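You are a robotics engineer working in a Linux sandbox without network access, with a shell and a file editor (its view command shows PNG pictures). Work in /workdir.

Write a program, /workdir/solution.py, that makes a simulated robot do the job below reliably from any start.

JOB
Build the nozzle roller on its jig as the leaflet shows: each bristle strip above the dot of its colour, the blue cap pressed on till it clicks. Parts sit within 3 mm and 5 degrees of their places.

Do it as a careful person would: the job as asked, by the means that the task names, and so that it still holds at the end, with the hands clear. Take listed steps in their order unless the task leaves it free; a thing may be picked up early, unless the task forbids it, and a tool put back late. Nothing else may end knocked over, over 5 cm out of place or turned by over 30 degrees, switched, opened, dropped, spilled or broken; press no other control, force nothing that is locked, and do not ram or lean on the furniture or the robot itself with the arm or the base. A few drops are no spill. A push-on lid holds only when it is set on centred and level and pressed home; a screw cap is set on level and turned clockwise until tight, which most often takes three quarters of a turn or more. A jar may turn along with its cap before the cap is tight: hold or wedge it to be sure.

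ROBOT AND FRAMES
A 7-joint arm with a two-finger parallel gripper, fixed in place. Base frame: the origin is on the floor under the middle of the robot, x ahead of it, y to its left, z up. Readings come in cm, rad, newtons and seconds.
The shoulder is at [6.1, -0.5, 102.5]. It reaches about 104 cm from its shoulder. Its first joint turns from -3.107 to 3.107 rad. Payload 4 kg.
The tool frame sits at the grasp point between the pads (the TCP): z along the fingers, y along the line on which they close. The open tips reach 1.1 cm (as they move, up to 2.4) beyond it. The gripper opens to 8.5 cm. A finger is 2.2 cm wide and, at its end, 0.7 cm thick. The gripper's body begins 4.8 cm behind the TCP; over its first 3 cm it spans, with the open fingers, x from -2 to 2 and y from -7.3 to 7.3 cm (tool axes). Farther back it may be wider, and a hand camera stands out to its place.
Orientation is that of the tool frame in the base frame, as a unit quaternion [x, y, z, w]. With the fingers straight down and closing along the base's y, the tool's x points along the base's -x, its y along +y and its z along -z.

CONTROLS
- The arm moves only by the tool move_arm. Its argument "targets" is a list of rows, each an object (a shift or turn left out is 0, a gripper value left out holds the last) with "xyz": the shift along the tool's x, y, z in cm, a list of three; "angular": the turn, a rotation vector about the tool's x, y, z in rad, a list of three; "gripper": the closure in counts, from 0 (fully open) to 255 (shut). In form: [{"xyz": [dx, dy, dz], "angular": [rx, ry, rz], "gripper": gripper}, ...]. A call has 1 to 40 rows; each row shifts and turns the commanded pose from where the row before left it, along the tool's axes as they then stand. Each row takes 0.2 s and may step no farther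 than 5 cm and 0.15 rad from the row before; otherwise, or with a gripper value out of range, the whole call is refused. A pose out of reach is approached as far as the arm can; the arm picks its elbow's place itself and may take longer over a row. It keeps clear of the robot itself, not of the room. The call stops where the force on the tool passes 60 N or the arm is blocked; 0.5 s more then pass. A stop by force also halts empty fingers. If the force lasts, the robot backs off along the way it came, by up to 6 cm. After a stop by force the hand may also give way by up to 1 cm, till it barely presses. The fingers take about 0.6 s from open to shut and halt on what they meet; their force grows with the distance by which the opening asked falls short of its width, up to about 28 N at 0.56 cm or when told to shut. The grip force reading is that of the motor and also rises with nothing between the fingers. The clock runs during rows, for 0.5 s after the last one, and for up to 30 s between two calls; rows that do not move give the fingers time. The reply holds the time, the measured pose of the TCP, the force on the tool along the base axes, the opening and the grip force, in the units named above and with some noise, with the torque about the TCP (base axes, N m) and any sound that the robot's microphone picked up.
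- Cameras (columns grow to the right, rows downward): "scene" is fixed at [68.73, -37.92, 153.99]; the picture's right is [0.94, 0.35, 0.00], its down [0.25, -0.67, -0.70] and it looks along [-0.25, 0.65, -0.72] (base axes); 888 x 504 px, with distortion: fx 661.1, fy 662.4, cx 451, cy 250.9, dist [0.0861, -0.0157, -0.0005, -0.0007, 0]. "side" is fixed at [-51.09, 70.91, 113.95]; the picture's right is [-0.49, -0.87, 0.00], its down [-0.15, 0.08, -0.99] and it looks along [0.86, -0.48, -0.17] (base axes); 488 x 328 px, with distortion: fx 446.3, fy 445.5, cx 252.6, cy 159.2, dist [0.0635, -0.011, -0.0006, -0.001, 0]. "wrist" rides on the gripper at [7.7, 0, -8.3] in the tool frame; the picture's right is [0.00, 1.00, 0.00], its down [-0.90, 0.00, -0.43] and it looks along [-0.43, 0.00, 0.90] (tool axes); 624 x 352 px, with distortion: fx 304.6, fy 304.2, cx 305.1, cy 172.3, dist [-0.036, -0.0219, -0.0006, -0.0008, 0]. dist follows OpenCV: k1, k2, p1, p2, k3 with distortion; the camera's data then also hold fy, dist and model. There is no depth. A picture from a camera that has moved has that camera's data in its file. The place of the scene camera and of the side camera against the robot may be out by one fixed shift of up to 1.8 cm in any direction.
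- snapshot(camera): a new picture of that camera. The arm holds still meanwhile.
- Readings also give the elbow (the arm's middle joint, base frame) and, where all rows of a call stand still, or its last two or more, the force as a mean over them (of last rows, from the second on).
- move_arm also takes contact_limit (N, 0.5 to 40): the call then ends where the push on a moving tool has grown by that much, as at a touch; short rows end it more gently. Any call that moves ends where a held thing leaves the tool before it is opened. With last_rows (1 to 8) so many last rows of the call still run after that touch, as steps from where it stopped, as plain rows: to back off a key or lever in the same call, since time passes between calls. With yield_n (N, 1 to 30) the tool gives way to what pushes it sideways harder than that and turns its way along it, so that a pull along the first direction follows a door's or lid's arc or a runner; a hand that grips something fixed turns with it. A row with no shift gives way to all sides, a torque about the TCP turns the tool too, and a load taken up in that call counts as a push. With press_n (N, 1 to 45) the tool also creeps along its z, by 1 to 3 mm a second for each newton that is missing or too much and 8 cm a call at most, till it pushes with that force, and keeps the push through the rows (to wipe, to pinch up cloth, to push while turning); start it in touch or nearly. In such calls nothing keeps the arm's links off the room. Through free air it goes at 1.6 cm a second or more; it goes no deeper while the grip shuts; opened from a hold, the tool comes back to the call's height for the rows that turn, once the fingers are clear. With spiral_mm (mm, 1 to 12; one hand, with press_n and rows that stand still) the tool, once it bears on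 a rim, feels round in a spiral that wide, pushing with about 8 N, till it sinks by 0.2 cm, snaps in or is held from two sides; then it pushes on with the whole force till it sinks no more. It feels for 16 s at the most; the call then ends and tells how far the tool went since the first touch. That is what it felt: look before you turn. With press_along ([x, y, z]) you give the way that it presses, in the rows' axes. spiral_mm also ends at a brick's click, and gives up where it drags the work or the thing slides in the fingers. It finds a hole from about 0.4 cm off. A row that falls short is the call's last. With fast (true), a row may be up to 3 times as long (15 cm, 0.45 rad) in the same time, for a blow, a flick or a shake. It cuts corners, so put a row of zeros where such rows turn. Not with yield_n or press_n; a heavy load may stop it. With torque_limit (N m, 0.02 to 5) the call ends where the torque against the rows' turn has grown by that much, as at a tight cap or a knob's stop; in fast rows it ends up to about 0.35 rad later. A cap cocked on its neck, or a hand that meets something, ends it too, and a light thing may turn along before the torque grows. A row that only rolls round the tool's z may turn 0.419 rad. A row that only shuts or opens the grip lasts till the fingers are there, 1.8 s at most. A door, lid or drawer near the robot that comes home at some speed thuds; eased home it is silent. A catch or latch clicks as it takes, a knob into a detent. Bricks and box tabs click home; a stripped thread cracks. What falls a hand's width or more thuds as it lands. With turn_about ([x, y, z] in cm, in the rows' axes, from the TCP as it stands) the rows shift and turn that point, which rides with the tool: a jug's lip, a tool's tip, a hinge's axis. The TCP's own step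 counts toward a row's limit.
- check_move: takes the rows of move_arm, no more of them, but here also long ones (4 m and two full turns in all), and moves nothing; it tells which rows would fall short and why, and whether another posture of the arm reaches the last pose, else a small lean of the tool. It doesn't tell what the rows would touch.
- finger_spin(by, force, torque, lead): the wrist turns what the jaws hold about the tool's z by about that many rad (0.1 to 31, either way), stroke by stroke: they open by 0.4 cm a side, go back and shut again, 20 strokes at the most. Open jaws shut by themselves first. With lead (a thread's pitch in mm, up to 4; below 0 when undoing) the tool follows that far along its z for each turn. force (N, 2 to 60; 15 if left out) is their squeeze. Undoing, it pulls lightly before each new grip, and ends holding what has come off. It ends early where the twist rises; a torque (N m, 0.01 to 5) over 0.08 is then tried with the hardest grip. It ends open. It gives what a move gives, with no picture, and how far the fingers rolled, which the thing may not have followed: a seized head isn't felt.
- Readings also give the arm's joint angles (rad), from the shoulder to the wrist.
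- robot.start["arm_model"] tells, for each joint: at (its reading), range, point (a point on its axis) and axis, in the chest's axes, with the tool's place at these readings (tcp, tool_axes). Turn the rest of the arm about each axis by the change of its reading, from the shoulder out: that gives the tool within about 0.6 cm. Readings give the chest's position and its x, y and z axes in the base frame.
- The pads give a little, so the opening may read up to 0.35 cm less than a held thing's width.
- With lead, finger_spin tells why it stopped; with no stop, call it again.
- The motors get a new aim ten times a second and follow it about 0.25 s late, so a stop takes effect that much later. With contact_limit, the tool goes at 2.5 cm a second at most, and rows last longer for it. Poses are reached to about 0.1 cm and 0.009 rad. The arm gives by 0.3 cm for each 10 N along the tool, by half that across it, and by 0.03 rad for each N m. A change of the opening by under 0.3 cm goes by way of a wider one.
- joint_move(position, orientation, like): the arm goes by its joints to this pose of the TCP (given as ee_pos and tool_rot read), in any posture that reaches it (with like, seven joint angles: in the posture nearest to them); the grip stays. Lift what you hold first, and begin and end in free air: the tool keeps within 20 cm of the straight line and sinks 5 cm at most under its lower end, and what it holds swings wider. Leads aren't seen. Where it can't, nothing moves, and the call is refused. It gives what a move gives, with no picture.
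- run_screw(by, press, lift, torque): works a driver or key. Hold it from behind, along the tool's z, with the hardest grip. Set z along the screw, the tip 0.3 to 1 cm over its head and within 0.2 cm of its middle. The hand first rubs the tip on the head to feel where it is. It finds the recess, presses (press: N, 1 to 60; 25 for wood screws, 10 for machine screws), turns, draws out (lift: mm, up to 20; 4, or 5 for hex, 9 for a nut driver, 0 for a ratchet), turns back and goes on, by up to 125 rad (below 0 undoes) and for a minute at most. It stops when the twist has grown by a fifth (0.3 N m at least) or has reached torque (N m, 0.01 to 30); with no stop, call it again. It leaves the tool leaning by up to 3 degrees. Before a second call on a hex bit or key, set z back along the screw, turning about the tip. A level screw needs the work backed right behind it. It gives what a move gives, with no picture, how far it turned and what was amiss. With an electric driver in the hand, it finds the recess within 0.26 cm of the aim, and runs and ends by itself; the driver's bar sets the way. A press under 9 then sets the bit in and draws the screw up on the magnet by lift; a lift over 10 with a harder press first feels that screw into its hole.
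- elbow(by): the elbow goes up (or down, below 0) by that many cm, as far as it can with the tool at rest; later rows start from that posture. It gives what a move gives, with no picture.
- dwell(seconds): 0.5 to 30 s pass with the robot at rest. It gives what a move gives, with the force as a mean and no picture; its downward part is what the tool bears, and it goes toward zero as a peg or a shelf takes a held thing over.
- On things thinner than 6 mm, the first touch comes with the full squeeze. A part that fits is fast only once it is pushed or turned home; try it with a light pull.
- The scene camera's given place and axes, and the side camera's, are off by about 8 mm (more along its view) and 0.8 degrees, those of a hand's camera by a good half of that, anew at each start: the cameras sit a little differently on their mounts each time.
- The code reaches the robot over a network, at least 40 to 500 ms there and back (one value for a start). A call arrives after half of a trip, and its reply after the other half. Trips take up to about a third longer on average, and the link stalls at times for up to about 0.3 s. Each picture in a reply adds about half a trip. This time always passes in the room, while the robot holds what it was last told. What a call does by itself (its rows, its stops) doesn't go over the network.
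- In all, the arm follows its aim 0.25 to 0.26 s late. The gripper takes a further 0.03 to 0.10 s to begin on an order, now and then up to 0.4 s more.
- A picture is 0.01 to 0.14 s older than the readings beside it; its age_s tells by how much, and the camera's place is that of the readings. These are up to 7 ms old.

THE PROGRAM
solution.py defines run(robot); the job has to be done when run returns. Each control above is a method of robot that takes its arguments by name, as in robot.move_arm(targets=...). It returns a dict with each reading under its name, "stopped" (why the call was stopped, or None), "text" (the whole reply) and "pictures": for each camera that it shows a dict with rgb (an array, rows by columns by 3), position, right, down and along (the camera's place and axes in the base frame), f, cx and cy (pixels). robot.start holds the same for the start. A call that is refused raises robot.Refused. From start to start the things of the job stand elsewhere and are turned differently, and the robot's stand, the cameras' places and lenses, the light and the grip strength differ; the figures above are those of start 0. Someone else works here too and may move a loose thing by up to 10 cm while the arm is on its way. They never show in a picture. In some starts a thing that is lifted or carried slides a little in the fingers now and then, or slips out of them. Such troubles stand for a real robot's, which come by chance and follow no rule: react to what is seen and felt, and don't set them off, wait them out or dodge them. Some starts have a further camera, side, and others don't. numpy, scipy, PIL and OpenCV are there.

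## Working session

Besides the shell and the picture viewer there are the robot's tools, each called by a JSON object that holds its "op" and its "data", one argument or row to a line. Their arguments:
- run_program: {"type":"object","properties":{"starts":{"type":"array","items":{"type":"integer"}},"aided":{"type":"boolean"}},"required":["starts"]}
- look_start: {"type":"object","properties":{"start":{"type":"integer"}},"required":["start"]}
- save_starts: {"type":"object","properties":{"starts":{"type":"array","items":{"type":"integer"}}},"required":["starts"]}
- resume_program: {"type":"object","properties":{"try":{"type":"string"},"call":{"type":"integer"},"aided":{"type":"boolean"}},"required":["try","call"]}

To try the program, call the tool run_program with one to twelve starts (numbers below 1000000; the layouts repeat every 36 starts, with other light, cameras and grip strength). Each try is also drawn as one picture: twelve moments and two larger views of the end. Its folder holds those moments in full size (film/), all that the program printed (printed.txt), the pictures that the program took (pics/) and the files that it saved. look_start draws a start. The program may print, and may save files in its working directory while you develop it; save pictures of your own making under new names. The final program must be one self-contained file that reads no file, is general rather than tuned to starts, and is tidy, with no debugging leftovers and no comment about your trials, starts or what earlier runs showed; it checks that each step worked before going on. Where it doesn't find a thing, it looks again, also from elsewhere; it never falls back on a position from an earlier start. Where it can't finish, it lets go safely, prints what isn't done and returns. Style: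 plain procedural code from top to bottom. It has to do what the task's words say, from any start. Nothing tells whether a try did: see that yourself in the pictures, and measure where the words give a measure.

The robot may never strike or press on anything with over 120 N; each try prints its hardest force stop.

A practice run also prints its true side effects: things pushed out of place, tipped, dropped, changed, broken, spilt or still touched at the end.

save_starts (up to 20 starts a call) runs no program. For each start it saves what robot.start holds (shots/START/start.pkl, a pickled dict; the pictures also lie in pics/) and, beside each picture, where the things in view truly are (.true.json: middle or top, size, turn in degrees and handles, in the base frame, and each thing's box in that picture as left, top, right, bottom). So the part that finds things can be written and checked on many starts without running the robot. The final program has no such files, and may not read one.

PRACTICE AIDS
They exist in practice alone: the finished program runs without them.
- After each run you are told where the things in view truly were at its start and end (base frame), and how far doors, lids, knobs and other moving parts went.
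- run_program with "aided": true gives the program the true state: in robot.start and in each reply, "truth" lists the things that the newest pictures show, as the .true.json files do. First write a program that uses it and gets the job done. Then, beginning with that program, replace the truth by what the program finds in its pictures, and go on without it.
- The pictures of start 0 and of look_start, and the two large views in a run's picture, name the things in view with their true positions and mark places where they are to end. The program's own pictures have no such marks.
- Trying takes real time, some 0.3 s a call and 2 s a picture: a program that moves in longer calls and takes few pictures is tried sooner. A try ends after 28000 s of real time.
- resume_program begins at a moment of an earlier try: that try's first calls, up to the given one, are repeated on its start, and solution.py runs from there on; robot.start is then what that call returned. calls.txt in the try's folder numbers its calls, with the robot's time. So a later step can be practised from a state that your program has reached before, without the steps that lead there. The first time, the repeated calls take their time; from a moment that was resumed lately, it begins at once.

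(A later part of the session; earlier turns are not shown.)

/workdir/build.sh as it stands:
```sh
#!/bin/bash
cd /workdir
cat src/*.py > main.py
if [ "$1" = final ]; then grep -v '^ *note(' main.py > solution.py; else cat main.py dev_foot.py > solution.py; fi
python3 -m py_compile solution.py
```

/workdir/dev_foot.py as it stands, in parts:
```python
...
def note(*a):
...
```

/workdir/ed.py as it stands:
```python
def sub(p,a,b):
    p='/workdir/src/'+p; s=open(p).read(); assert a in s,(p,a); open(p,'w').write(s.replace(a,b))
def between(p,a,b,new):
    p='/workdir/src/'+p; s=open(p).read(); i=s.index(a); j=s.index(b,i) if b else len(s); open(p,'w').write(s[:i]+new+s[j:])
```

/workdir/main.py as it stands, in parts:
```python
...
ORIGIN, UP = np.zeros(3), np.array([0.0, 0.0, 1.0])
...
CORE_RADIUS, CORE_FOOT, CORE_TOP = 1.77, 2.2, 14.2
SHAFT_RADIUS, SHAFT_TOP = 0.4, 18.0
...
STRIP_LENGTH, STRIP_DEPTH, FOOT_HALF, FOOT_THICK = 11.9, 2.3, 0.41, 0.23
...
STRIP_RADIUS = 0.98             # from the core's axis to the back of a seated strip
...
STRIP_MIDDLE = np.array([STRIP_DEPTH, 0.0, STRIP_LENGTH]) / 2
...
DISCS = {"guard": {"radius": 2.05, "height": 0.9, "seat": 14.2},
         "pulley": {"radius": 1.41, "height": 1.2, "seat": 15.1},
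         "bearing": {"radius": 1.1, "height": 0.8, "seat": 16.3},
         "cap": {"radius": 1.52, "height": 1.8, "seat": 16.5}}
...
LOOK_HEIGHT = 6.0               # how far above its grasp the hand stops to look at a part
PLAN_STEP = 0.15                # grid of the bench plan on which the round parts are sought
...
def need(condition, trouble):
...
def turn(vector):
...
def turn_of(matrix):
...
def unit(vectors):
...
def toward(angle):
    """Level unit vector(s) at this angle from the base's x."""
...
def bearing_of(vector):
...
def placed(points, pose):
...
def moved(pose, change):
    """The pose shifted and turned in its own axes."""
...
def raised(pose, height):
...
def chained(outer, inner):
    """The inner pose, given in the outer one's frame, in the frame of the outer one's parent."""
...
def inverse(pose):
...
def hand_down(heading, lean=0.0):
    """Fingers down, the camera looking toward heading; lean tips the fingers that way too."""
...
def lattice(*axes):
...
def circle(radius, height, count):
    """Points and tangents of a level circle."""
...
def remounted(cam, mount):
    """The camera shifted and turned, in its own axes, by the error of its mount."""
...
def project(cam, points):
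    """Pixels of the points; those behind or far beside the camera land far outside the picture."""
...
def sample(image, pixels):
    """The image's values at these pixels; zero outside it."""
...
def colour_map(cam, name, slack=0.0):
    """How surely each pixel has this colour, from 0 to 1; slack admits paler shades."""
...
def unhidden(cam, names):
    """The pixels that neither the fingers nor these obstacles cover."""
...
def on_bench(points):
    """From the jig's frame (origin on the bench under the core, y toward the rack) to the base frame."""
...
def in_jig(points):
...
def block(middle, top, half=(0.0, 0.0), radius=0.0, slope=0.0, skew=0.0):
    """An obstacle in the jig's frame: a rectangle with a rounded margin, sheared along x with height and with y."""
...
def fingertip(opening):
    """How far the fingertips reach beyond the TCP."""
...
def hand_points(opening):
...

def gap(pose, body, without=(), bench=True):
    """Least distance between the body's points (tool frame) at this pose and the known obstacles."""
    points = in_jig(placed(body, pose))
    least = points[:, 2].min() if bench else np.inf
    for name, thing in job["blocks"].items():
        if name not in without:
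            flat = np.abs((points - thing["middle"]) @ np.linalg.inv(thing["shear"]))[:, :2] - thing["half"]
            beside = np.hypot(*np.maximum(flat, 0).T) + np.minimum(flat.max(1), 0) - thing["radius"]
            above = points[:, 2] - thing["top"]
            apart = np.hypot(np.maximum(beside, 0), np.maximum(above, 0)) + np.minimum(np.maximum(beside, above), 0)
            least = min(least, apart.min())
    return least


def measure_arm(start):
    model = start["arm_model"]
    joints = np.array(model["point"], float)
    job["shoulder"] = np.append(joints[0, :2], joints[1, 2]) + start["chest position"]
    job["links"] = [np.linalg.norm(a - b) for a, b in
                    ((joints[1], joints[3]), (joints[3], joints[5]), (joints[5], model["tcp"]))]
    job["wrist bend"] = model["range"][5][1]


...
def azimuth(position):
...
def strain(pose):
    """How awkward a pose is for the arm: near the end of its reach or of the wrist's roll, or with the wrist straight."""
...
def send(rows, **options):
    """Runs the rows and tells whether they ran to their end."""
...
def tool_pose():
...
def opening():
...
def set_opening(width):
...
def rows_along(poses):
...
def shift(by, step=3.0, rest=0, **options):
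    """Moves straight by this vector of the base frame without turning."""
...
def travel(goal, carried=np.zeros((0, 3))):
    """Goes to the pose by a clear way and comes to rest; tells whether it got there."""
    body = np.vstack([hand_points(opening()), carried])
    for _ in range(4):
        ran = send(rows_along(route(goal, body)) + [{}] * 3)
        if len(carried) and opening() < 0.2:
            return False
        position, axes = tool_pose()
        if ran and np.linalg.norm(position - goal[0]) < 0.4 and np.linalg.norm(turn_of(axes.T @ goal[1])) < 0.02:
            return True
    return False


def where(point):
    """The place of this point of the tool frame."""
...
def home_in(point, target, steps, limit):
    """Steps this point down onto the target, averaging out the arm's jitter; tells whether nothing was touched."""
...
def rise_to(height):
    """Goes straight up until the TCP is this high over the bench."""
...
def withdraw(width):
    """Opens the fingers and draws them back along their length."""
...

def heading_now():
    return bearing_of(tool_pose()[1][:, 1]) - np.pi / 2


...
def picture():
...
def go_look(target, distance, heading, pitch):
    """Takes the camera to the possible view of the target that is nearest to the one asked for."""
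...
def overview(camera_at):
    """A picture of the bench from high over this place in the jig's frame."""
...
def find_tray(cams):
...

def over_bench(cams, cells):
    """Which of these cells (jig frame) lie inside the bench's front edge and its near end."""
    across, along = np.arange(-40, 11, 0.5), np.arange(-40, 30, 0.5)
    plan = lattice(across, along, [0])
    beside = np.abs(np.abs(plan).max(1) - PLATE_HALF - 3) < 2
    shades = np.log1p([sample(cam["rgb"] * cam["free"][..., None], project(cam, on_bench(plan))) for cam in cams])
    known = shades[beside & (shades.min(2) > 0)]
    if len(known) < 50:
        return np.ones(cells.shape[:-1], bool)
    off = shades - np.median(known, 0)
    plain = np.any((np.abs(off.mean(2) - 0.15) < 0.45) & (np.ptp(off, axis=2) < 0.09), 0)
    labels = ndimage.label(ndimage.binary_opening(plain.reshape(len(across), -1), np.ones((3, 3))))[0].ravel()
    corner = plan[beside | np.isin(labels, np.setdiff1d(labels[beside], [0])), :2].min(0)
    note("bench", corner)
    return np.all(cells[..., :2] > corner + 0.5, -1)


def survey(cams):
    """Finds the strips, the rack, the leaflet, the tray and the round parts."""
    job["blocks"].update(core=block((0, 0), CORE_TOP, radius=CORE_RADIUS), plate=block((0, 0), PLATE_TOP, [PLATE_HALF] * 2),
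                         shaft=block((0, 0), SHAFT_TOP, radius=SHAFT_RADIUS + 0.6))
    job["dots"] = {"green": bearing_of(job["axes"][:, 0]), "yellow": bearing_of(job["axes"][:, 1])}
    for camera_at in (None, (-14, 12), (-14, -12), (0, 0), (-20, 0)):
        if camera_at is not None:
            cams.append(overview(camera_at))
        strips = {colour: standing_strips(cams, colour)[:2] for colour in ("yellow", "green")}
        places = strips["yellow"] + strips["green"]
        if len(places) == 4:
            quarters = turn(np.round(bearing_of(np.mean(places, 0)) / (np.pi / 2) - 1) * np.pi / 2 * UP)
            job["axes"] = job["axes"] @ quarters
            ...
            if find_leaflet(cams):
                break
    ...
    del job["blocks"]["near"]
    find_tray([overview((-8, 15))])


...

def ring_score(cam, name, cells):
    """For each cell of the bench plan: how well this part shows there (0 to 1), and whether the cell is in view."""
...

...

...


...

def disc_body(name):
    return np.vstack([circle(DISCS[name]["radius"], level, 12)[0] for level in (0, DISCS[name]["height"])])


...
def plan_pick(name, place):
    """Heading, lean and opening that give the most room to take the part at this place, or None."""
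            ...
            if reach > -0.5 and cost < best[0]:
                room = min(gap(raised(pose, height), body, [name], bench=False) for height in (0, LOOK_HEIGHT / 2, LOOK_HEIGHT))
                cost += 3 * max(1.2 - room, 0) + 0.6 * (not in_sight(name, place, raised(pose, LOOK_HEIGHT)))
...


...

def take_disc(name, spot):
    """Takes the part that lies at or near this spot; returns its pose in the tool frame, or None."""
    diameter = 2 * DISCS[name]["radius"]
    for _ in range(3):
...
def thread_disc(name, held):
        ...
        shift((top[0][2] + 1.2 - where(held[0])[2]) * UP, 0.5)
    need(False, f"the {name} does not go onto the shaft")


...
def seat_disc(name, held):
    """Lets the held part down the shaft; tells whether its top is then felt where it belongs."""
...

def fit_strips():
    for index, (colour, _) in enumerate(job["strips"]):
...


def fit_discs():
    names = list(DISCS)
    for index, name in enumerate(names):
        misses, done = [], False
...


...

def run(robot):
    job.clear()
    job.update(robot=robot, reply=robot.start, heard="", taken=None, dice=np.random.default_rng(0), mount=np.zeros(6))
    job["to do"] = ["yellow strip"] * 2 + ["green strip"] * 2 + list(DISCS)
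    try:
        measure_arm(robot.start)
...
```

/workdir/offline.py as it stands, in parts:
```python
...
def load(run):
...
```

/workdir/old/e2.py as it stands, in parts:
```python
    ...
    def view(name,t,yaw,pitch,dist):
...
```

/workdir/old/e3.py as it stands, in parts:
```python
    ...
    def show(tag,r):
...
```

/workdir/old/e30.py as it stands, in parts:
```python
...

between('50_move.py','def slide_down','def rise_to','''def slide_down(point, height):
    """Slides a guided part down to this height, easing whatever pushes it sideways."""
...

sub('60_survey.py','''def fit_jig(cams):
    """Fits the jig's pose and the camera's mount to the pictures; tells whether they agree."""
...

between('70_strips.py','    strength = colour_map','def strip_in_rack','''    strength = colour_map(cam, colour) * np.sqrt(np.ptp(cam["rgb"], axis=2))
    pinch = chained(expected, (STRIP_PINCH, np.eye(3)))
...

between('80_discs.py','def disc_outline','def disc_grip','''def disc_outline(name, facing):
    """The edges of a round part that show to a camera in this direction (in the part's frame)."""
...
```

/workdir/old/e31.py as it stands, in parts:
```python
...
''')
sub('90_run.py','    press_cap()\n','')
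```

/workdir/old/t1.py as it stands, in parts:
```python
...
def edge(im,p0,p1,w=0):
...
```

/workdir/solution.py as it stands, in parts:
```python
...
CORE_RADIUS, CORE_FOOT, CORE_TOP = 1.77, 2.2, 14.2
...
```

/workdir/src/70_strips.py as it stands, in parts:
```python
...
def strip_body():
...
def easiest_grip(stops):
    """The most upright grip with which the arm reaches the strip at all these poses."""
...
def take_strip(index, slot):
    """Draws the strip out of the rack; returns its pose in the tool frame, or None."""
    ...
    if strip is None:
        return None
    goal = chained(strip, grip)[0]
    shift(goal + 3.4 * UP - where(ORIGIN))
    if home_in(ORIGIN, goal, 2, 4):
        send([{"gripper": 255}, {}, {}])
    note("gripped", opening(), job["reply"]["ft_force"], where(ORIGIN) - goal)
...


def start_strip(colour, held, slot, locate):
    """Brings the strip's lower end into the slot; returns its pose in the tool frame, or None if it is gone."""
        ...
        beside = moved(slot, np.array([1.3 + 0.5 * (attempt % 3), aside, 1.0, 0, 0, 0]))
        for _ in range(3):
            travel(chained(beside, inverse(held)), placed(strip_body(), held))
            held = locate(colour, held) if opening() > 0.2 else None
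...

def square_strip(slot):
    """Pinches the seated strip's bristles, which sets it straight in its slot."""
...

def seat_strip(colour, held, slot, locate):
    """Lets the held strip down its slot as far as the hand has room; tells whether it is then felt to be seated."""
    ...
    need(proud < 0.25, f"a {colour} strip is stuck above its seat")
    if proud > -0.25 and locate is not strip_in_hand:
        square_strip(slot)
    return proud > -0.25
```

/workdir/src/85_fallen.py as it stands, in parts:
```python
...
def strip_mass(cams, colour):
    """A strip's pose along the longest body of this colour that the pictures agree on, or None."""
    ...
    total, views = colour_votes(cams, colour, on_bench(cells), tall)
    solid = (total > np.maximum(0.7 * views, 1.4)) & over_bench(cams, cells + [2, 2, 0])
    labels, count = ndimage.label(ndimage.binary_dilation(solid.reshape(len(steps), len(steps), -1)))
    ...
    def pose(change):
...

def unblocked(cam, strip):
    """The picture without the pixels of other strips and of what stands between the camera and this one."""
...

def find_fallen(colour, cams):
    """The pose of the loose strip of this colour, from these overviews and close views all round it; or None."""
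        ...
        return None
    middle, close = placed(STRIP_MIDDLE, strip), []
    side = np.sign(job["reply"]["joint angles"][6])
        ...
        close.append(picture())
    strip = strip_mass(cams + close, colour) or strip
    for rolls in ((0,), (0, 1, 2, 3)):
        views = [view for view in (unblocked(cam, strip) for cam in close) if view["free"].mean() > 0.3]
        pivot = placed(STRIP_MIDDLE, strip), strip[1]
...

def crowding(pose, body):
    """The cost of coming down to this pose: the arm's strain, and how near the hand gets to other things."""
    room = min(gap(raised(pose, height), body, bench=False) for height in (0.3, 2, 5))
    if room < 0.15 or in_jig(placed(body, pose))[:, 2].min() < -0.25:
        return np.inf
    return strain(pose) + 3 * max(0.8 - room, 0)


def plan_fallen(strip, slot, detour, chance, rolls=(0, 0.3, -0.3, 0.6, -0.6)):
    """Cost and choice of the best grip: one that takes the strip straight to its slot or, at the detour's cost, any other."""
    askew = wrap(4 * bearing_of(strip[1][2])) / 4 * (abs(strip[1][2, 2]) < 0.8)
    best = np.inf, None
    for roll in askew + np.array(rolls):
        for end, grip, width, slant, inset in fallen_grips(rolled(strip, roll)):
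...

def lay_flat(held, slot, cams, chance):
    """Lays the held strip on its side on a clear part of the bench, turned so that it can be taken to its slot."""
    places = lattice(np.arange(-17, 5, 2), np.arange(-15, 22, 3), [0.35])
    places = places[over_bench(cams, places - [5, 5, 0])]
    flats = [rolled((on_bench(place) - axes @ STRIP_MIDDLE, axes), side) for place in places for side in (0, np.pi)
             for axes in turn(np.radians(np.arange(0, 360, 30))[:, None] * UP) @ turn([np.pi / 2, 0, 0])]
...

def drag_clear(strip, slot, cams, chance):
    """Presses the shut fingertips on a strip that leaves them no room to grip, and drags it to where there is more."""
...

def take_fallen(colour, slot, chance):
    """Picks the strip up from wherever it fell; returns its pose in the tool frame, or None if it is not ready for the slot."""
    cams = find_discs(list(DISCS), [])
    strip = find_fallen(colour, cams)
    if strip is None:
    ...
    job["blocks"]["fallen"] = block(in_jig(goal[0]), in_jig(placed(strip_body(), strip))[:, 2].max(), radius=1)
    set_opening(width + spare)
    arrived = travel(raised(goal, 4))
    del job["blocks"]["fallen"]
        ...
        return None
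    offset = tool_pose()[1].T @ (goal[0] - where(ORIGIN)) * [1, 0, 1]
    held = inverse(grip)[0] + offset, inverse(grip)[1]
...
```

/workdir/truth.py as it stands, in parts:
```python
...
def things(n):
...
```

```bash
cd /workdir && cp -r src old/src_026 && cat > p.py <<'E'
from ed import *
between('40_room.py','def gap(','def measure_arm','''def distances(points, without=()):
    """Distance of each point (jig frame) from the nearest known obstacle."""
    x, y, z = np.moveaxis(points, -1, 0)
    least = np.inf
    for name, thing in job["blocks"].items():
        if name not in without:
            along, (skew, slope) = y - thing["middle"][1], thing["shear"][1:, 0]
            wide = np.abs(x - thing["middle"][0] - skew * along - slope * z) - thing["half"][0]
            long = np.abs(along) - thing["half"][1]
            least = np.minimum(least, past_corner(past_corner(wide, long) - thing["radius"], z - thing["top"]))
    return least


def past_corner(a, b):
    """Signed distance from a square corner, given those from its two sides."""
    return np.sqrt(np.maximum(a, 0) ** 2 + np.maximum(b, 0) ** 2) + np.minimum(np.maximum(a, b), 0)


def gap(pose, body, without=(), bench=True):
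    """Least distance between the body's points (tool frame) at this pose and the known obstacles."""
    points = in_jig(placed(body, pose))
    return min(np.min(distances(points, without)), points[:, 2].min() if bench else np.inf)


def resting(points):
    """The points (jig frame) let down onto the bench, the plate or the rack."""
    tops = [thing["top"] * np.all(np.abs(points - thing["middle"])[..., :2] < thing["half"], -1)
            for thing in (job["blocks"]["plate"], job["blocks"]["rack"])]
    return points * [1, 1, 0] + np.max(tops, 0)[..., None] * UP


def over_bench(points, margin):
    """Which of these points (jig frame) lie so far inside the bench's front edge and its near end."""
    return np.all(points[..., :2] > job["bench"] + margin, -1)


''')
between('85_fallen.py','def crowding(','def plan_fallen','')
open('/workdir/src/40_room.py','a').write('''

def crowding(pose, body):
    """The cost of coming down to this pose: the arm's strain, and how near the hand gets to other things."""
    points = in_jig(placed(body, pose))
    room = distances(points + 0.3 * UP).min()
    if room < 0.15 or points[:, 2].min() < -0.25:
        return np.inf
    return strain(pose) + 3 * max(0.8 - room, 0)
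''')
sub('60_survey.py','''def over_bench(cams, cells):
    """Which of these cells (jig frame) lie inside the bench's front edge and its near end."""''','''def find_bench(cams):
    """Finds the corner (jig frame) between the bench's front edge and its near end."""''')
sub('60_survey.py','''        return np.ones(cells.shape[:-1], bool)''','''        return plan[0, :2]''')
between('60_survey.py','    corner = plan[beside','\n\ndef survey','''    return plan[beside | np.isin(labels, np.setdiff1d(labels[beside], [0])), :2].min(0)
''')
sub('60_survey.py','''    find_tray([overview((-8, 15))])''','''    cams.append(overview((-8, 15)))
    find_tray(cams[-1:])
    job["bench"] = find_bench(cams)''')

# ---- discs
between('80_discs.py','def ring_score','def disc_body','''def ring_score(cam, name, cells, on_edge):
    """For each cell of the bench plan: how well this part shows there (0 to 1), and whether the cell is in view."""
    radius = DISCS[name]["radius"]
    height, face = (2 * radius, 0.2) if on_edge else (DISCS[name]["height"], 0.7 * radius)
    top, foot = (project(cam, on_bench(cells + level * UP)) for level in (height, 0))

    def ring(plan, radius):
        return np.array([np.roll(plan, tuple(offset), (0, 1))
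                         for offset in np.round(circle(radius / PLAN_STEP, 0, 16)[0][:, :2]).astype(int)])

    light = np.log(cam["rgb"].mean(2) + 5)
    grey = np.clip((45 - np.ptp(cam["rgb"], axis=2)) / 15, 0, 1)
    cross = cv2.getStructuringElement(cv2.MORPH_CROSS, (3, 3))
    likeness = {"guard": colour_map(cam, "red"), "cap": colour_map(cam, "blue"), "pulley": light / 0.14,
                "bearing": (0.6 * cv2.dilate(light, cross) - 1.6 * cv2.erode(light, cross)) / 0.6}[name]
    upper, lower = sample(likeness, top), sample(likeness, foot)
    inner = ring(upper, face)
    contrast = np.clip(inner - np.minimum(ring(upper, radius + 0.45), ring(lower, radius + 0.45)), 0, 1)
    if name in ("pulley", "bearing"):
        plain = np.maximum(sample(grey, foot), cells[..., 2] > 0)
        contrast *= ring(sample(grey, top), face) * ring(plain, radius + 0.45)
    hiding = set(job["blocks"]) - {*DISCS, "wall", "beyond", "tools"}
    high, low = unhidden(cam, hiding - {"plate", "rack"}), unhidden(cam, hiding)
    clear = [np.where(cells[..., 2] > 0, sample(high, pixels), sample(low, pixels)) for pixels in (top, foot)]
    visible = ring(clear[0], face) * ring(clear[1], radius + 0.45) > 0.5
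    score = np.sort(np.where(visible, contrast, 1), 0)[1:6].mean(0)
    if name == "pulley" and not on_edge:
        score *= np.clip((inner.mean(0) - upper) / 1.8, 0, 1)
    return score, visible.mean(0) > 0.6


def disc_places(cams, name, astray=False):
    """(score, place in the jig's frame) of the spots where this part may lie, the likeliest first.

    A part that has gone astray may also lie on the plate or the rack, or stand on its edge.
    """
    steps = np.arange(-34, 34, PLAN_STEP)
    cells = lattice(steps, steps, [0]).reshape(len(steps), -1, 3)
    cells, score = resting(cells) if astray else cells, 0
    for on_edge in range(1 + astray):
        scores, views = np.array([ring_score(cam, name, cells, on_edge) for cam in cams]).swapaxes(0, 1)
        mean = np.sum(scores * views, 0) / np.maximum(views.sum(0), min(len(cams), 1.7))
        score = np.maximum(score, (1 - 0.4 * on_edge) * cv2.GaussianBlur(mean, (0, 0), 0.8))
    if len(cams) > 1:
        score *= 0.4 + 0.6 * over_bench(cells, 0.5)
    found = []
    while score.max() > 0.2 and len(found) < 6:
        peak = cells.reshape(-1, 3)[np.argmax(score)]
        close = np.linalg.norm((cells - peak)[..., :2], axis=2) < 2
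        weights = close * np.maximum(score - 0.85 * score.max(), 0)
        found.append((score.max(), np.append(np.tensordot(weights, cells, 2)[:2] / weights.sum(), peak[2])))
        score[close] = 0
    return found


def note_disc(name, spot):
    job["blocks"][name] = dict(block(spot, spot[2] + DISCS[name]["height"], radius=DISCS[name]["radius"] + 0.1), spot=spot)


def find_discs(names, astray=None, misses=()):
    """Looks over the bench until all these parts show clearly; spots where a close look failed count for less."""
    cams = []
    for camera_at in ((-8, -14), (-8, 14), (5, -8), (4, 16), (-20, 0), (8, -22), (-16, -24), (-16, 24)):
        cams.append(overview(camera_at))
        if len(cams) > (3 if astray else 1):
            job["bench"] = find_bench(cams)
            best = {name: max([(score * 0.7 ** sum(np.linalg.norm(spot - miss) < 1.5 for miss in misses), spot)
                               for score, spot in disc_places(cams, name, name == astray)],
                              key=lambda found: found[0], default=(0, None)) for name in names}
            if min(score for score, _ in best.values()) > 0.9 - 0.07 * len(cams):
                break
    note("discs", len(cams), {name: (round(float(s), 2), p is not None and p.round(1).tolist()) for name, (s, p) in best.items()}, job["bench"])
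    for name, (score, spot) in best.items():
        job["blocks"].pop(name, None)
        if score > (0.1 if name == astray else 0.25):
            note_disc(name, spot)
    return cams


''')
sub('80_discs.py','''    best = np.inf, None
    for width in''','''    under = [other for other, thing in job["blocks"].items() if thing["top"] < in_jig(place)[2] + 0.2]
    best = np.inf, None
    for width in''')
sub('80_discs.py','''                room = min(gap(raised(pose, height), body, [name], bench=False) for height in (0, LOOK_HEIGHT / 2, LOOK_HEIGHT))''','''                room = gap(pose, body, [name] + under, bench=False)''')
sub('80_discs.py','''    need(False, f"the {name} does not go onto the shaft")''','''    note("! does not go on")
    rise_to(SHAFT_TOP + 5)
    stand_on_bench(placed(disc_body(name), held), tool_pose()[1])
    return None''')

# ---- strips
between('70_strips.py','def square_strip','def seat_strip','')
sub('70_strips.py','''    if proud > -0.25 and locate is not strip_in_hand:
        square_strip(slot)
''','')
open('/workdir/src/70_strips.py','a').write('''

def square_strip(colour, slot):
    """Pinches the tips of the seated strip's bristles, which sets it straight in its slot."""
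    seated = raised(slot, CORE_FOOT - CORE_TOP)
    pinch = chained(moved(seated, np.array([0.3, 0, 1.0, 0, 0, 0])), easiest_grip([seated]))
    set_opening(1.6)
    need(travel(raised(pinch, 3)) and home_in(ORIGIN, pinch[0], 3, 4), f"a {colour} strip could not be checked")
    send([{"gripper": 255}, {}, {}])
    pinched = opening()
    note("squared", opening(), job["reply"]["ft_force"], gap(pinch, hand_points(1.6), [n for n in job["blocks"] if "strip" in n]))
    set_opening(1.6)
    rise_to(SHAFT_TOP + 4.5)
    need(pinched > 0.2, f"a {colour} strip is no longer in its slot")
''')
sub('70_strips.py','''def start_strip(''','''def take_up_slack(held, slack):
    """Stands a strip that hangs by its very end on the bench and slides the fingers down it; returns its new pose."""
    if stand_on_bench(placed(strip_body(), held), tool_pose()[1]):
        along = chained(tool_pose(), held)[1][:, 2]
        start = where(ORIGIN)
        send([{"gripper": 245}, {}])
        note("! eased", opening(), job["reply"]["grasp_force"], job["reply"]["ft_force"])
        shift(-slack * along, 0.3, contact_limit=15)
        note("! slid", opening(), job["reply"]["grasp_force"], job["reply"]["ft_force"], where(ORIGIN) - start)
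        send([{"gripper": 255}, {}, {}])
        held = held[0] + (start - where(ORIGIN)) @ tool_pose()[1], held[1]
    shift(3 * UP, 1.0)
    return held


def start_strip(''')
sub('70_strips.py','''                return None
            if np.linalg.norm(turn_of(chained(tool_pose(), held)[1].T @ slot[1])) < 0.013:''','''                return None
            slack = placed(STRIP_LENGTH * UP, held)[2] + 0.6
            if locate is strip_in_hand and slack > 1.6:
                held = take_up_slack(held, slack)
            elif np.linalg.norm(turn_of(chained(tool_pose(), held)[1].T @ slot[1])) < 0.013:''')
sub('70_strips.py','''        for _ in range(3):
            travel(chained(beside''','''        for _ in range(4):
            travel(chained(beside''')

# ---- moving
sub('50_move.py','''def heading_now():''','''def grasp(goal, width):
    """Comes down to this pose with the fingers so far apart and shuts them; tells whether they hold something."""
    set_opening(width)
    arrived = travel(raised(goal, 4))
    if arrived and not home_in(ORIGIN, goal[0], 3, 3):
        shift(0.15 * UP, rest=1)
    if arrived and where(ORIGIN)[2] < goal[0][2] + 0.45:
        send([{"gripper": 255}, {}, {}])
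    note("gripped fallen", opening(), job["reply"]["ft_force"], where(ORIGIN) - goal[0], job["reply"]["joint angles"])
    if opening() < 0.25 or job["reply"]["grasp_force"] < 8:
        withdraw(width)
        return False
    return True


def spare_places():
    """Places (jig frame) near the jig that lie well inside the bench's edges."""
    places = lattice(np.arange(-17, 5, 2), np.arange(-15, 22, 3), [0])
    return places[over_bench(places, 5.5)]


def stand_on_bench(carried, axes):
    """Lowers what is carried onto a clear part of the bench, the tool tilted like these axes; tells whether it touched."""
    hand = hand_points(opening() + 1.6)
    foot = np.append((carried @ axes.T).mean(0)[:2], (np.vstack([hand, carried]) @ axes.T)[:, 2].min()) @ axes
    options = []
    for place, turned in itertools.product(spare_places(), turn(np.radians(np.arange(0, 360, 30))[:, None] * UP) @ axes):
        goal = on_bench(place) - turned @ foot, turned
        options.append((strain(goal) + max(7 - distances(place), 0) + 0.05 * np.linalg.norm(goal[0] - where(ORIGIN))
                        + 0.2 * np.linalg.norm(turn_of(tool_pose()[1].T @ turned)), goal))
    options = sorted(options, key=lambda option: option[0])[:200]
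    cost, goal = min(((cost + crowding(goal, hand), goal) for cost, goal in options), key=lambda option: option[0], default=(np.inf, None))
    need(cost < np.inf, "there is no clear place on the bench")
    note("! stand", cost, in_jig(goal[0]))
    return travel(raised(goal, 2.5), carried) and not lower(ORIGIN, goal[0][2] - 0.8, 0.2, 2.5)


def way_out(body):
    """The shortest way, as shifts from where they are, along which these points slide to a clear part of the bench."""
    steps = np.arange(-30, 30.1, 0.5)
    shifts = lattice(steps, steps, [0]).reshape(len(steps), -1, 3)
    middles = shifts + in_jig(body.mean(0))
    room = distances(shifts[:, :, None] + in_jig(body) + 0.3 * UP).min(2)
    safe = over_bench(middles, 5) & (np.linalg.norm(on_bench(middles) - job["shoulder"], axis=2) < sum(job["links"][:2]) + 2)
    toll = np.pad(3 + 60 * np.maximum(0.4 - room, 0) - 2 * safe, 1, constant_values=1e9)
    cost = np.pad(np.where(safe & (room > 4), 0, 1e9), 1, constant_values=1e9)
    strides = np.hypot(*np.mgrid[-1:2, -1:2])
    for _ in steps:
        cost = np.minimum(cost, ndimage.grey_erosion(cost, structure=-strides) + toll)
    row = column = len(steps) // 2
    way = [ORIGIN]
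    while 0 < cost[row + 1, column + 1] < 1e9:
        down, right = np.unravel_index(np.argmin(cost[row:row + 3, column:column + 3] + strides), (3, 3))
        row, column = row + down - 1, column + right - 1
        way.append(job["axes"] @ shifts[row, column])
    return np.array(way)


def drag_clear(name, body, tops, chance):
    """Presses the shut fingertips on one of the tops of a part that leaves no room to grip it, and drags it toward more."""
    way, hand = way_out(body), hand_points(0)
    leans = [ORIGIN] + [lean * toward(angle) for lean, angle in lattice((0.3, 0.6), np.radians(np.arange(0, 360, 45)))]
    best = -np.inf, None, None
    for top, lean, heading in itertools.product(tops, leans, np.radians(np.arange(0, 360, 30))):
        axes = turn(lean) @ hand_down(heading)
        press = top - axes @ (np.clip(-10 * axes[2], -1, 1) * [1.1, 0.75, 0] + fingertip(0) * UP), axes
        costs = list(itertools.takewhile(lambda cost: cost < 3, (crowding((press[0] + step, axes), hand) for step in way[::2])))
        if len(costs) > 1:
            leading = (top - body.mean(0)) @ unit(way[2 * len(costs) - 2])
            merit = len(costs) - max(costs) - 2 * np.linalg.norm(lean) + 0.3 * leading + job["dice"].uniform(0, chance)
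            best = max(best, (merit, press, way[1:2 * len(costs) - 1]), key=lambda option: option[0])
    _, press, way = best
    need(press, f"the {name} lies out of the fingers' reach")
    note("! drag", best[0], in_jig(press[0]), way[-1] @ job["axes"], press[1][:, 2] @ job["axes"])
    set_opening(0)
    job["blocks"]["dragged"] = block(in_jig(press[0]), in_jig(body)[:, 2].max(), radius=1)
    if travel(raised(press, 3)) and not lower(ORIGIN, press[0][2] - 0.3, 0.2, 3):
        start = where(ORIGIN)
        send(rows_along([(start + step, tool_pose()[1]) for step in way]), press_n=4, press_along=(press[1].T @ -UP).tolist())
    del job["blocks"]["dragged"]
    shift(4 * UP, 1.0)


def heading_now():''')
between('85_fallen.py','def drag_clear','def take_fallen','')
sub('85_fallen.py','over_bench(cams, cells + [2, 2, 0])','over_bench(cells, -1.5)')
sub('85_fallen.py','''def lay_flat(held, slot, cams, chance):''','''def lay_flat(held, slot, chance):''')
sub('85_fallen.py','''    places = lattice(np.arange(-17, 5, 2), np.arange(-15, 22, 3), [0.35])
    places = places[over_bench(cams, places - [5, 5, 0])]
''','''    places = spare_places() + 0.35 * UP
''')
between('85_fallen.py','def unblocked','def find_fallen','''def unblocked(cams, body):
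    """The pictures without the pixels of other strips and of what stands between the camera and these points."""
    views = []
    for cam in cams:
        rays = in_jig(np.linspace(body, cam["position"], 40)[1:])
        names = [name for name in job["blocks"] if name.startswith(("strip", "fitted"))]
        for name, margin in (("core", 0.8), ("shaft", 0.8), ("leaflet", 0.8), ("rack", 0.0)):
            if distances(rays, set(job["blocks"]) - {name}).min() < margin:
                names.append(name)
        views.append(dict(cam, free=cv2.erode(unhidden(cam, names), np.ones((5, 5))) > 0))
    return [view for view in views if view["free"].mean() > 0.3]


def look_round(middle):
    """Close views of this point from all round it."""
    side, cams = np.sign(job["reply"]["joint angles"][6]), []
    for roll, pitch in ((2.3, 52), (0.8, 52), (0.0, 85), (-0.8, 52), (-2.3, 52)):
        go_look(middle, 24, azimuth(middle) + np.pi + side * roll, np.radians(pitch))
        cams.append(picture())
    return cams


''')
between('85_fallen.py','    middle, close = placed','    strip = strip_mass(cams + close','''    close = look_round(placed(STRIP_MIDDLE, strip))
''')
sub('85_fallen.py','''        views = [view for view in (unblocked(cam, strip) for cam in close) if view["free"].mean() > 0.3]''','''        views = unblocked(close, placed(np.linspace(ORIGIN, STRIP_LENGTH * UP, 12) + STRIP_MIDDLE * [1, 0, 0], strip))''')
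sub('85_fallen.py','''    cams = find_discs(list(DISCS), [])
    strip = find_fallen(colour, cams)''','''    strip = find_fallen(colour, find_discs(list(DISCS)))''')
sub('85_fallen.py','''        drag_clear(strip, slot, cams, chance)''','''        tops = placed(STRIP_MIDDLE + np.linspace(-4.5, 4.5, 5)[:, None] * UP, strip)
        drag_clear(f"{colour} strip", placed(strip_body(), strip), tops + 0.1 * UP, chance)''')
between('85_fallen.py','    set_opening(width + spare)\n    arrived','    offset = ','''    holding = grasp(goal, width + spare)
    del job["blocks"]["fallen"]
    if not holding:
        return None
''')
sub('85_fallen.py','lay_flat(held, slot, cams, chance)','lay_flat(held, slot, chance)')

open('/workdir/src/87_astray.py','w').write('''

# ---------------------------------------------------------------- a round part that has gone astray

def rim_match(cam, body, shifts):
    """For each shift of this convex body: how much of its silhouette lies on edges, and how much of it is in view."""
    corners = project(cam, body).astype(np.float32)
    hull = cv2.convexHull(corners)[:, 0]
    hull = np.vstack([hull, hull[:1]])
    run = np.append(0, np.cumsum(np.linalg.norm(np.diff(hull, axis=0), axis=1)))
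    rim = np.column_stack([np.interp(np.linspace(0, run[-1], 32, endpoint=False), run, column) for column in hull.T])
    across = 1.6 * unit(np.roll(rim, 1, 0) - np.roll(rim, -1, 0))[:, ::-1] * [1, -1]
    pixels = rim + (project(cam, body.mean(0) + shifts) - project(cam, body.mean(0)))[:, None]
    contrast = np.linalg.norm(sample(cam["rgb"], pixels + across) - sample(cam["rgb"], pixels - across), axis=2)
    visible = sample(cam["free"], pixels)
    return np.mean(np.tanh(contrast / 40) * visible, 1), visible.mean(1)


def hollowness(cams, middle, axis):
    """How hollow the cap's face on this side of its middle looks: the shading between its centre and its rim."""
    plane = np.linalg.svd(axis[None])[2][::-1]
    face = middle + DISCS["cap"]["height"] / 2 * axis
    total, views = 0, 0.1
    for cam in cams:
        inner, outer = (project(cam, face + circle(radius, 0, 16)[0] @ plane) for radius in (0.8, 1.3))
        light = np.log(cam["rgb"][..., 2] + 10)
        weight = max(unit(cam["position"] - face) @ axis - 0.2, 0) * sample(cam["free"], inner).min()
        total, views = total + weight * np.abs(sample(light, outer) - sample(light, inner)).mean(), views + weight
    return total / views


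def inspect_disc(name, spot):
    """The part's pose, however it lies at this spot, from close views all round it; None if it does not show."""
    radius, height = DISCS[name]["radius"], DISCS[name]["height"]
    job["blocks"][name]["top"] = spot[2] + 2 * radius
    views = unblocked(look_round(on_bench(spot + radius * UP)), on_bench(spot + circle(radius, height, 8)[0]))
    floors = resting(spot + lattice(*[np.arange(-1.5, 1.51, 0.12)] * 2, [0]))
    floors = np.vstack([floors * [1, 1, 0] + level * UP for level in np.unique(floors[:, 2])])
    tilts = [ORIGIN] + [tilt * toward(angle) for tilt, angle in lattice((0.5, np.pi / 2), np.radians(np.arange(0, 360, 15)))]
    best = 0.0, None
    for tilt in tilts:
        body = disc_body(name) @ turn(tilt).T
        foot = on_bench(spot) - np.append(body.mean(0)[:2], body[:, 2].min())
        shifts = on_bench(floors) - on_bench(spot)
        on_edges, in_view = sum((np.array(rim_match(view, foot + body, shifts)) for view in views), np.zeros((2, len(shifts))))
        scores = on_edges / np.maximum(in_view, 1.5) - 0.06 * tilt.any()
        best = max(best, (scores.max(), (foot + shifts[np.argmax(scores)], turn(tilt))), key=lambda found: found[0])
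    score, part = best
    note("! inspected", name, score, part and in_jig(placed(height / 2 * UP, part)), part and part[1][:, 2] @ job["axes"])
    if score < 0.4:
        return None
    if name == "cap":
        upper, lower = (hollowness(views, placed(height / 2 * UP, part), side * part[1][:, 2]) for side in (1, -1))
        note("! hollow", upper, lower)
        if upper > (lower or 0.12):
            return chained(part, (height * UP, turn([np.pi, 0, 0])))
    return part


def turn_disc(name, part):
    """Takes a part that stands on edge or upside down, and lays it down up to a quarter turn nearer to right side up.

    Tells whether there was room to grip it.
    """
    width, body = 2 * DISCS[name]["radius"], placed(disc_body(name), part)
    hand, axis = hand_points(width + 1.2), part[1][:, 2]
    wanted = np.arccos(np.clip(axis[2], 0, 1))
    bearings = np.radians(np.arange(0, 360, 20)) if axis[2] < -0.99 else [bearing_of(axis)]
    best = np.inf, None, None
    for bearing, way, lean in lattice(bearings, (1, -1), np.radians(np.arange(-40, 56, 5))):
        axes = hand_down(bearing + (way < 0) * np.pi, lean)
        tip = body.mean(0) + 0.5 * axes[:, 2]
        tip[2] = max(tip[2], body[:, 2].min() + 0.15 + 1.1 * abs(np.sin(lean)))
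        goal, last = (tip - fingertip(width) * axes[:, 2], axes), np.clip(lean + way * wanted, -0.62, 0.92)
        short = wanted - way * (last - lean)
        if short < (0.3 if axis[2] < -0.5 else 0.7):
            best = min(best, (crowding(goal, hand) + 2 * short + 0.5 * abs(lean), goal, last), key=lambda plan: plan[0])
    cost, goal, last = best
    note("! turn", cost, goal and goal[1][:, 2] @ job["axes"], last)
    if cost > 6:
        return False
    job["blocks"][name] = block(in_jig(body.mean(0)), in_jig(body)[:, 2].max(), radius=width / 2)
    holding = grasp(goal, width + 1.2)
    del job["blocks"][name]
    if holding:
        carried = placed(body, inverse(goal))
        job["taken"] = tool_pose(), carried
        shift(3 * UP, 0.7)
        stand_on_bench(carried, hand_down(0.0, last))
        withdraw(width + 1.6)
    return True


def take_astray(name, others, misses, chance):
    """Seeks the part anywhere and takes it, or else betters how it lies; returns its pose in the tool frame, or None."""
    find_discs([name] + others, name, misses)
    if name not in job["blocks"]:
        return None
    spot = job["blocks"][name]["spot"]
    part = inspect_disc(name, spot)
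    del job["blocks"][name]
    if part is None:
        misses.append(spot)
    elif part[1][2, 2] > 0.99 and plan_pick(name, part[0]):
        note_disc(name, in_jig(part[0]))
        held = take_disc(name)
        misses += [] if held else [spot]
        return held
    elif part[1][2, 2] > 0.99 or not turn_disc(name, part):
        body = placed(disc_body(name), part)
        drag_clear(f"{name}", body, [np.append(body.mean(0)[:2], body[:, 2].max())], chance)
    return None
''')
sub('80_discs.py','''def take_disc(name, spot):
    """Takes the part that lies at or near this spot; returns its pose in the tool frame, or None."""
    diameter = 2 * DISCS[name]["radius"]''','''def take_disc(name):
    """Takes the part that lies flat at or near its noted spot; returns its pose in the tool frame, or None."""
    diameter, spot = 2 * DISCS[name]["radius"], job["blocks"][name]["spot"]''')
between('90_run.py','def fit_strips','def run(','''def slot_of(index):
    """The pose of this strip with its lower end at the mouth of its slot."""
    direction = job["dots"][job["strips"][index][0]] + np.pi * (index % 2)
    return job["origin"] + STRIP_RADIUS * toward(direction) + CORE_TOP * UP, turn(direction * UP)


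def fit_strips():
    for index, (colour, _) in enumerate(job["strips"]):
        slot, name, done = slot_of(index), f"strip {index}", False
        for attempt in range(14):
            if name in job["blocks"] and attempt < 3:
                held, locate = take_strip(index, slot), strip_in_hand
            else:
                job["blocks"].pop(name, None)
                held, locate = take_fallen(colour, slot, 0.5 * max(attempt - 1, 0)), strip_aslant
            done = bool(held) and seat_strip(colour, held, slot, locate)
            if done:
                break
            note("! strip not in", attempt)
        need(done, f"a {colour} strip could not be fitted")
        job["blocks"][name] = block(in_jig(placed(STRIP_MIDDLE, slot)), CORE_TOP, radius=STRIP_DEPTH / 2)
        job["to do"].remove(f"{colour} strip")


def fit_discs():
    names = list(DISCS)
    find_discs(names)
    for index, name in enumerate(names):
        misses, done = [], False
        for attempt in range(12):
            if name in job["blocks"]:
                held = take_disc(name)
            else:
                held = take_astray(name, names[index + 1:], misses, 0.5 * attempt)
            job["blocks"].pop(name, None)
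            done = bool(held) and seat_disc(name, held)
            if done:
                break
        need(done, f"the {name} could not be fitted")
        job["to do"].remove(name)


def square_strips():
    for index in (0, 2, 1, 3):
        square_strip(job["strips"][index][0], slot_of(index))
    job["to do"].remove("last check of the strips")


def clear_away():
    rise_to(SHAFT_TOP + 13)


''')
sub('90_run.py','''+ list(DISCS)
''','''+ list(DISCS) + ["last check of the strips"]
''')
sub('90_run.py','''        fit_discs()
''','''        fit_discs()
        square_strips()
''')
E
python3 p.py && ./build.sh && python3 -m pyflakes main.py 2>/dev/null | grep -v "'note'" | head; cat > u48.py <<'E'
from offline import *
import time,re
for run in ['025_start0','025_start11','025_start26','025_start27','025_start33','025_start4']:
    log,job,cams=load(run); M.note=lambda *a:None
    cs=[M.remounted(cams[k],job['mount']) for k in sorted(cams)[-5:]]
    M.job['bench']=M.find_bench(cs)
    for l in open(f'runs/{run}/notes.txt'):
        if 'truth' in l:
            name=[n for n in ('guard','pulley','cap','bearing') if n in l][0]; p=np.array(re.search(r'\[([^\[\]]*)\] tilt',l).group(1).split(),float)
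            t=time.time(); f=M.disc_places(cs,name,True)
            print(run,name,p,l.split()[-1],'|',' '.join(f"{'*' if np.linalg.norm((q-p)[:2])<1.3 else ''}{s:.2f}{q.round(1).tolist()}" for s,q in f[:3]),f'{time.time()-t:.1f}s')
E
python3 u48.py
```

```text
025_start0 guard [-18.   16.1   0.4] 0 | *1.00[-17.9, 16.1, 0.0] 0.50[-18.7, 24.9, 0.0] 0.48[-17.1, 14.1, 0.0] 2.3s
025_start0 pulley [ 9.8 -9.9  0.6] 0 | *1.00[9.8, -9.9, 0.0] 0.48[25.7, 33.2, 0.0] 0.45[4.3, -3.5, 1.2] 2.3s
025_start0 bearing [8.8 6.7 0.4] 0 | *1.00[8.7, 6.7, 0.0] 0.45[1.5, 1.8, 1.2] 0.33[7.0, 32.5, 0.0] 2.2s
025_start0 cap [-13.1 -10.7   0.9] 0 | *1.00[-13.1, -10.7, 0.0] 2.1s
025_start11 guard [-16.2  -3.9   0.4] 0 | *1.00[-16.1, -3.9, 0.0] 0.33[-18.6, 23.4, 0.0] 0.33[-8.6, 23.9, 0.0] 2.0s
025_start11 pulley [3.6 1.5 1.8] 0 | *1.00[3.6, 1.5, 1.2] 0.60[25.7, 27.9, 0.0] 0.59[25.5, 29.9, 0.0] 2.2s
025_start11 bearing [ 1.8 -4.   1.6] 0 | 0.64[1.5, 2.0, 1.2] 0.39[4.5, 3.2, 1.2] *0.39[1.2, -4.3, 1.2] 2.1s
025_start11 cap [ 7.8 11.   1.5] 90 | *0.69[7.8, 11.2, 0.0] 2.0s
025_start26 guard [-14.8   6.2   0.4] 0 | *0.99[-14.8, 6.3, 0.0] 0.35[-9.6, 23.6, 0.0] 0.34[-6.7, 23.4, 0.0] 1.9s
025_start26 pulley [-2.1 -5.   2.6] 90 | *0.60[-2.4, -5.1, 1.2] 0.45[25.4, 33.5, 0.0] 0.35[26.1, 29.3, 0.0] 2.2s
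025_start26 bearing [-8.4 -6.5  0.4] 0 | *0.70[-8.5, -6.3, 0.0] 0.41[2.0, 1.5, 1.2] 0.31[-9.7, -20.4, 0.0] 2.4s
025_start26 cap [-15.6 -10.3   1.5] 90 | *0.60[-15.5, -9.9, 0.0] 0.21[-14.9, -8.0, 0.0] 2.2s
025_start27 guard [5.5 2.3 1.6] 0 | *0.88[5.6, 2.2, 0.0] 0.57[3.4, 2.5, 1.2] 0.35[-18.4, 23.4, 0.0] 2.3s
025_start27 pulley [ -6.7 -14.5   0.6] 0 | *1.00[-6.7, -14.5, 0.0] 0.50[4.5, -3.4, 1.2] 0.35[25.9, 30.4, 0.0] 2.3s
025_start27 bearing [-20.3  -5.2   0.4] 0 | *0.86[-20.3, -5.3, 0.0] 0.49[2.2, 1.7, 1.2] 0.47[-24.5, 11.8, 0.0] 2.7s
025_start27 cap [  2.6 -85.3 -71.1] 180 |  2.1s
025_start33 guard [  4.5 -11.7   0.4] 0 | *1.00[4.5, -11.7, 0.0] 0.52[2.9, -10.5, 0.0] 0.34[-18.5, 23.4, 0.0] 2.2s
025_start33 pulley [ 11.3 -16.4   0.6] 180 | *0.99[11.4, -16.4, 0.0] 0.56[25.9, -19.0, 0.0] 0.53[9.7, -15.3, 0.0] 2.3s
025_start33 bearing [-9.5 -7.2  0.4] 0 | *0.96[-9.5, -7.2, 0.0] 0.49[8.2, 33.6, 0.0] 0.48[1.7, 1.9, 1.2] 2.2s
025_start33 cap [ 7.3 -4.8  0.9] 0 | *0.98[7.3, -4.8, 0.0] 0.29[4.7, -5.2, 1.2] 2.2s
025_start4 guard [-12.6   0.4   0.4] 0 | *1.00[-12.5, 0.5, 0.0] 0.45[-13.3, 2.4, 0.0] 0.38[-11.2, 2.4, 0.0] 2.7s
025_start4 pulley [8.4 4.9 0.6] 0 | *0.80[8.4, 4.9, 0.0] 0.53[4.8, 3.5, 1.2] 0.44[4.5, 0.2, 1.2] 2.5s
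025_start4 bearing [-14.2 -16.9   0.4] 0 | *1.00[-14.1, -16.7, 0.0] 0.47[1.5, 1.8, 1.2] 0.39[-13.6, -14.8, 0.0] 2.6s
025_start4 cap [-186.7  -64.4  -70.5] 87 |  2.8s
```

```bash
cd /workdir && cat > p.py <<'E'
from ed import *
sub('80_discs.py','''    if len(cams) > 1:
        score *= 0.4''','''    score *= np.hypot(cells[..., 0], cells[..., 1]) > CORE_RADIUS + DISCS[name]["radius"]
    score *= distances(cells, set(job["blocks"]) - {"leaflet", "wall"}) > 0
    if len(cams) > 1:
        score *= 0.4''')
E
python3 p.py && cat > dev_t.py <<'E'

import random as _rd
def fit_strips(): pass
def square_strips(): pass
_inspect = inspect_disc
def inspect_disc(name, spot):
    part = _inspect(name, spot)
    w = {'guard': 'guard', 'pulley': 'toothed', 'bearing': 'sealed', 'cap': 'bearing cap'}[name]
    for t in {t['name']: t for l in _log[-14:] for t in l[3].get('truth', [])}.values():
        if w in t['name']: note('! truth', in_jig(np.array(t['centre'])).round(1), 'tilt', t['tilt'])
    return part
def _flip(name, part): return chained(part, (DISCS[name]["height"] * UP, turn([np.pi, 0, 0])))
def fit_discs():
    names = list(DISCS)
    find_discs(names)
    for name in names:
        spot = job["blocks"].pop(name)["spot"]
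        if turn_disc(name, _flip(name, (on_bench(spot), np.eye(3)))): spot = resting(in_jig(where(-1 * UP)))
        note_disc(name, spot)
    if _rd.random() < 0.6:
        find_discs(['cap'], 'cap')
        part = inspect_disc('cap', job['blocks']['cap']['spot']); del job['blocks']['cap']
        if part and abs(part[1][2, 2]) < 0.5: turn_disc('cap', _flip('cap', part))
    for index, name in enumerate(names):
        misses = []
        job['blocks'].pop(name, None)
        for attempt in range(5):
            held = take_astray(name, names[index + 1:], misses, 0.5 * attempt)
            job["blocks"].pop(name, None)
            if held and seat_disc(name, held): break
        else: need(False, name)
        job['to do'].remove(name)
E
./build.sh && cat dev_t.py >> solution.py && python3 -m py_compile solution.py
```

```text
(no output)
```

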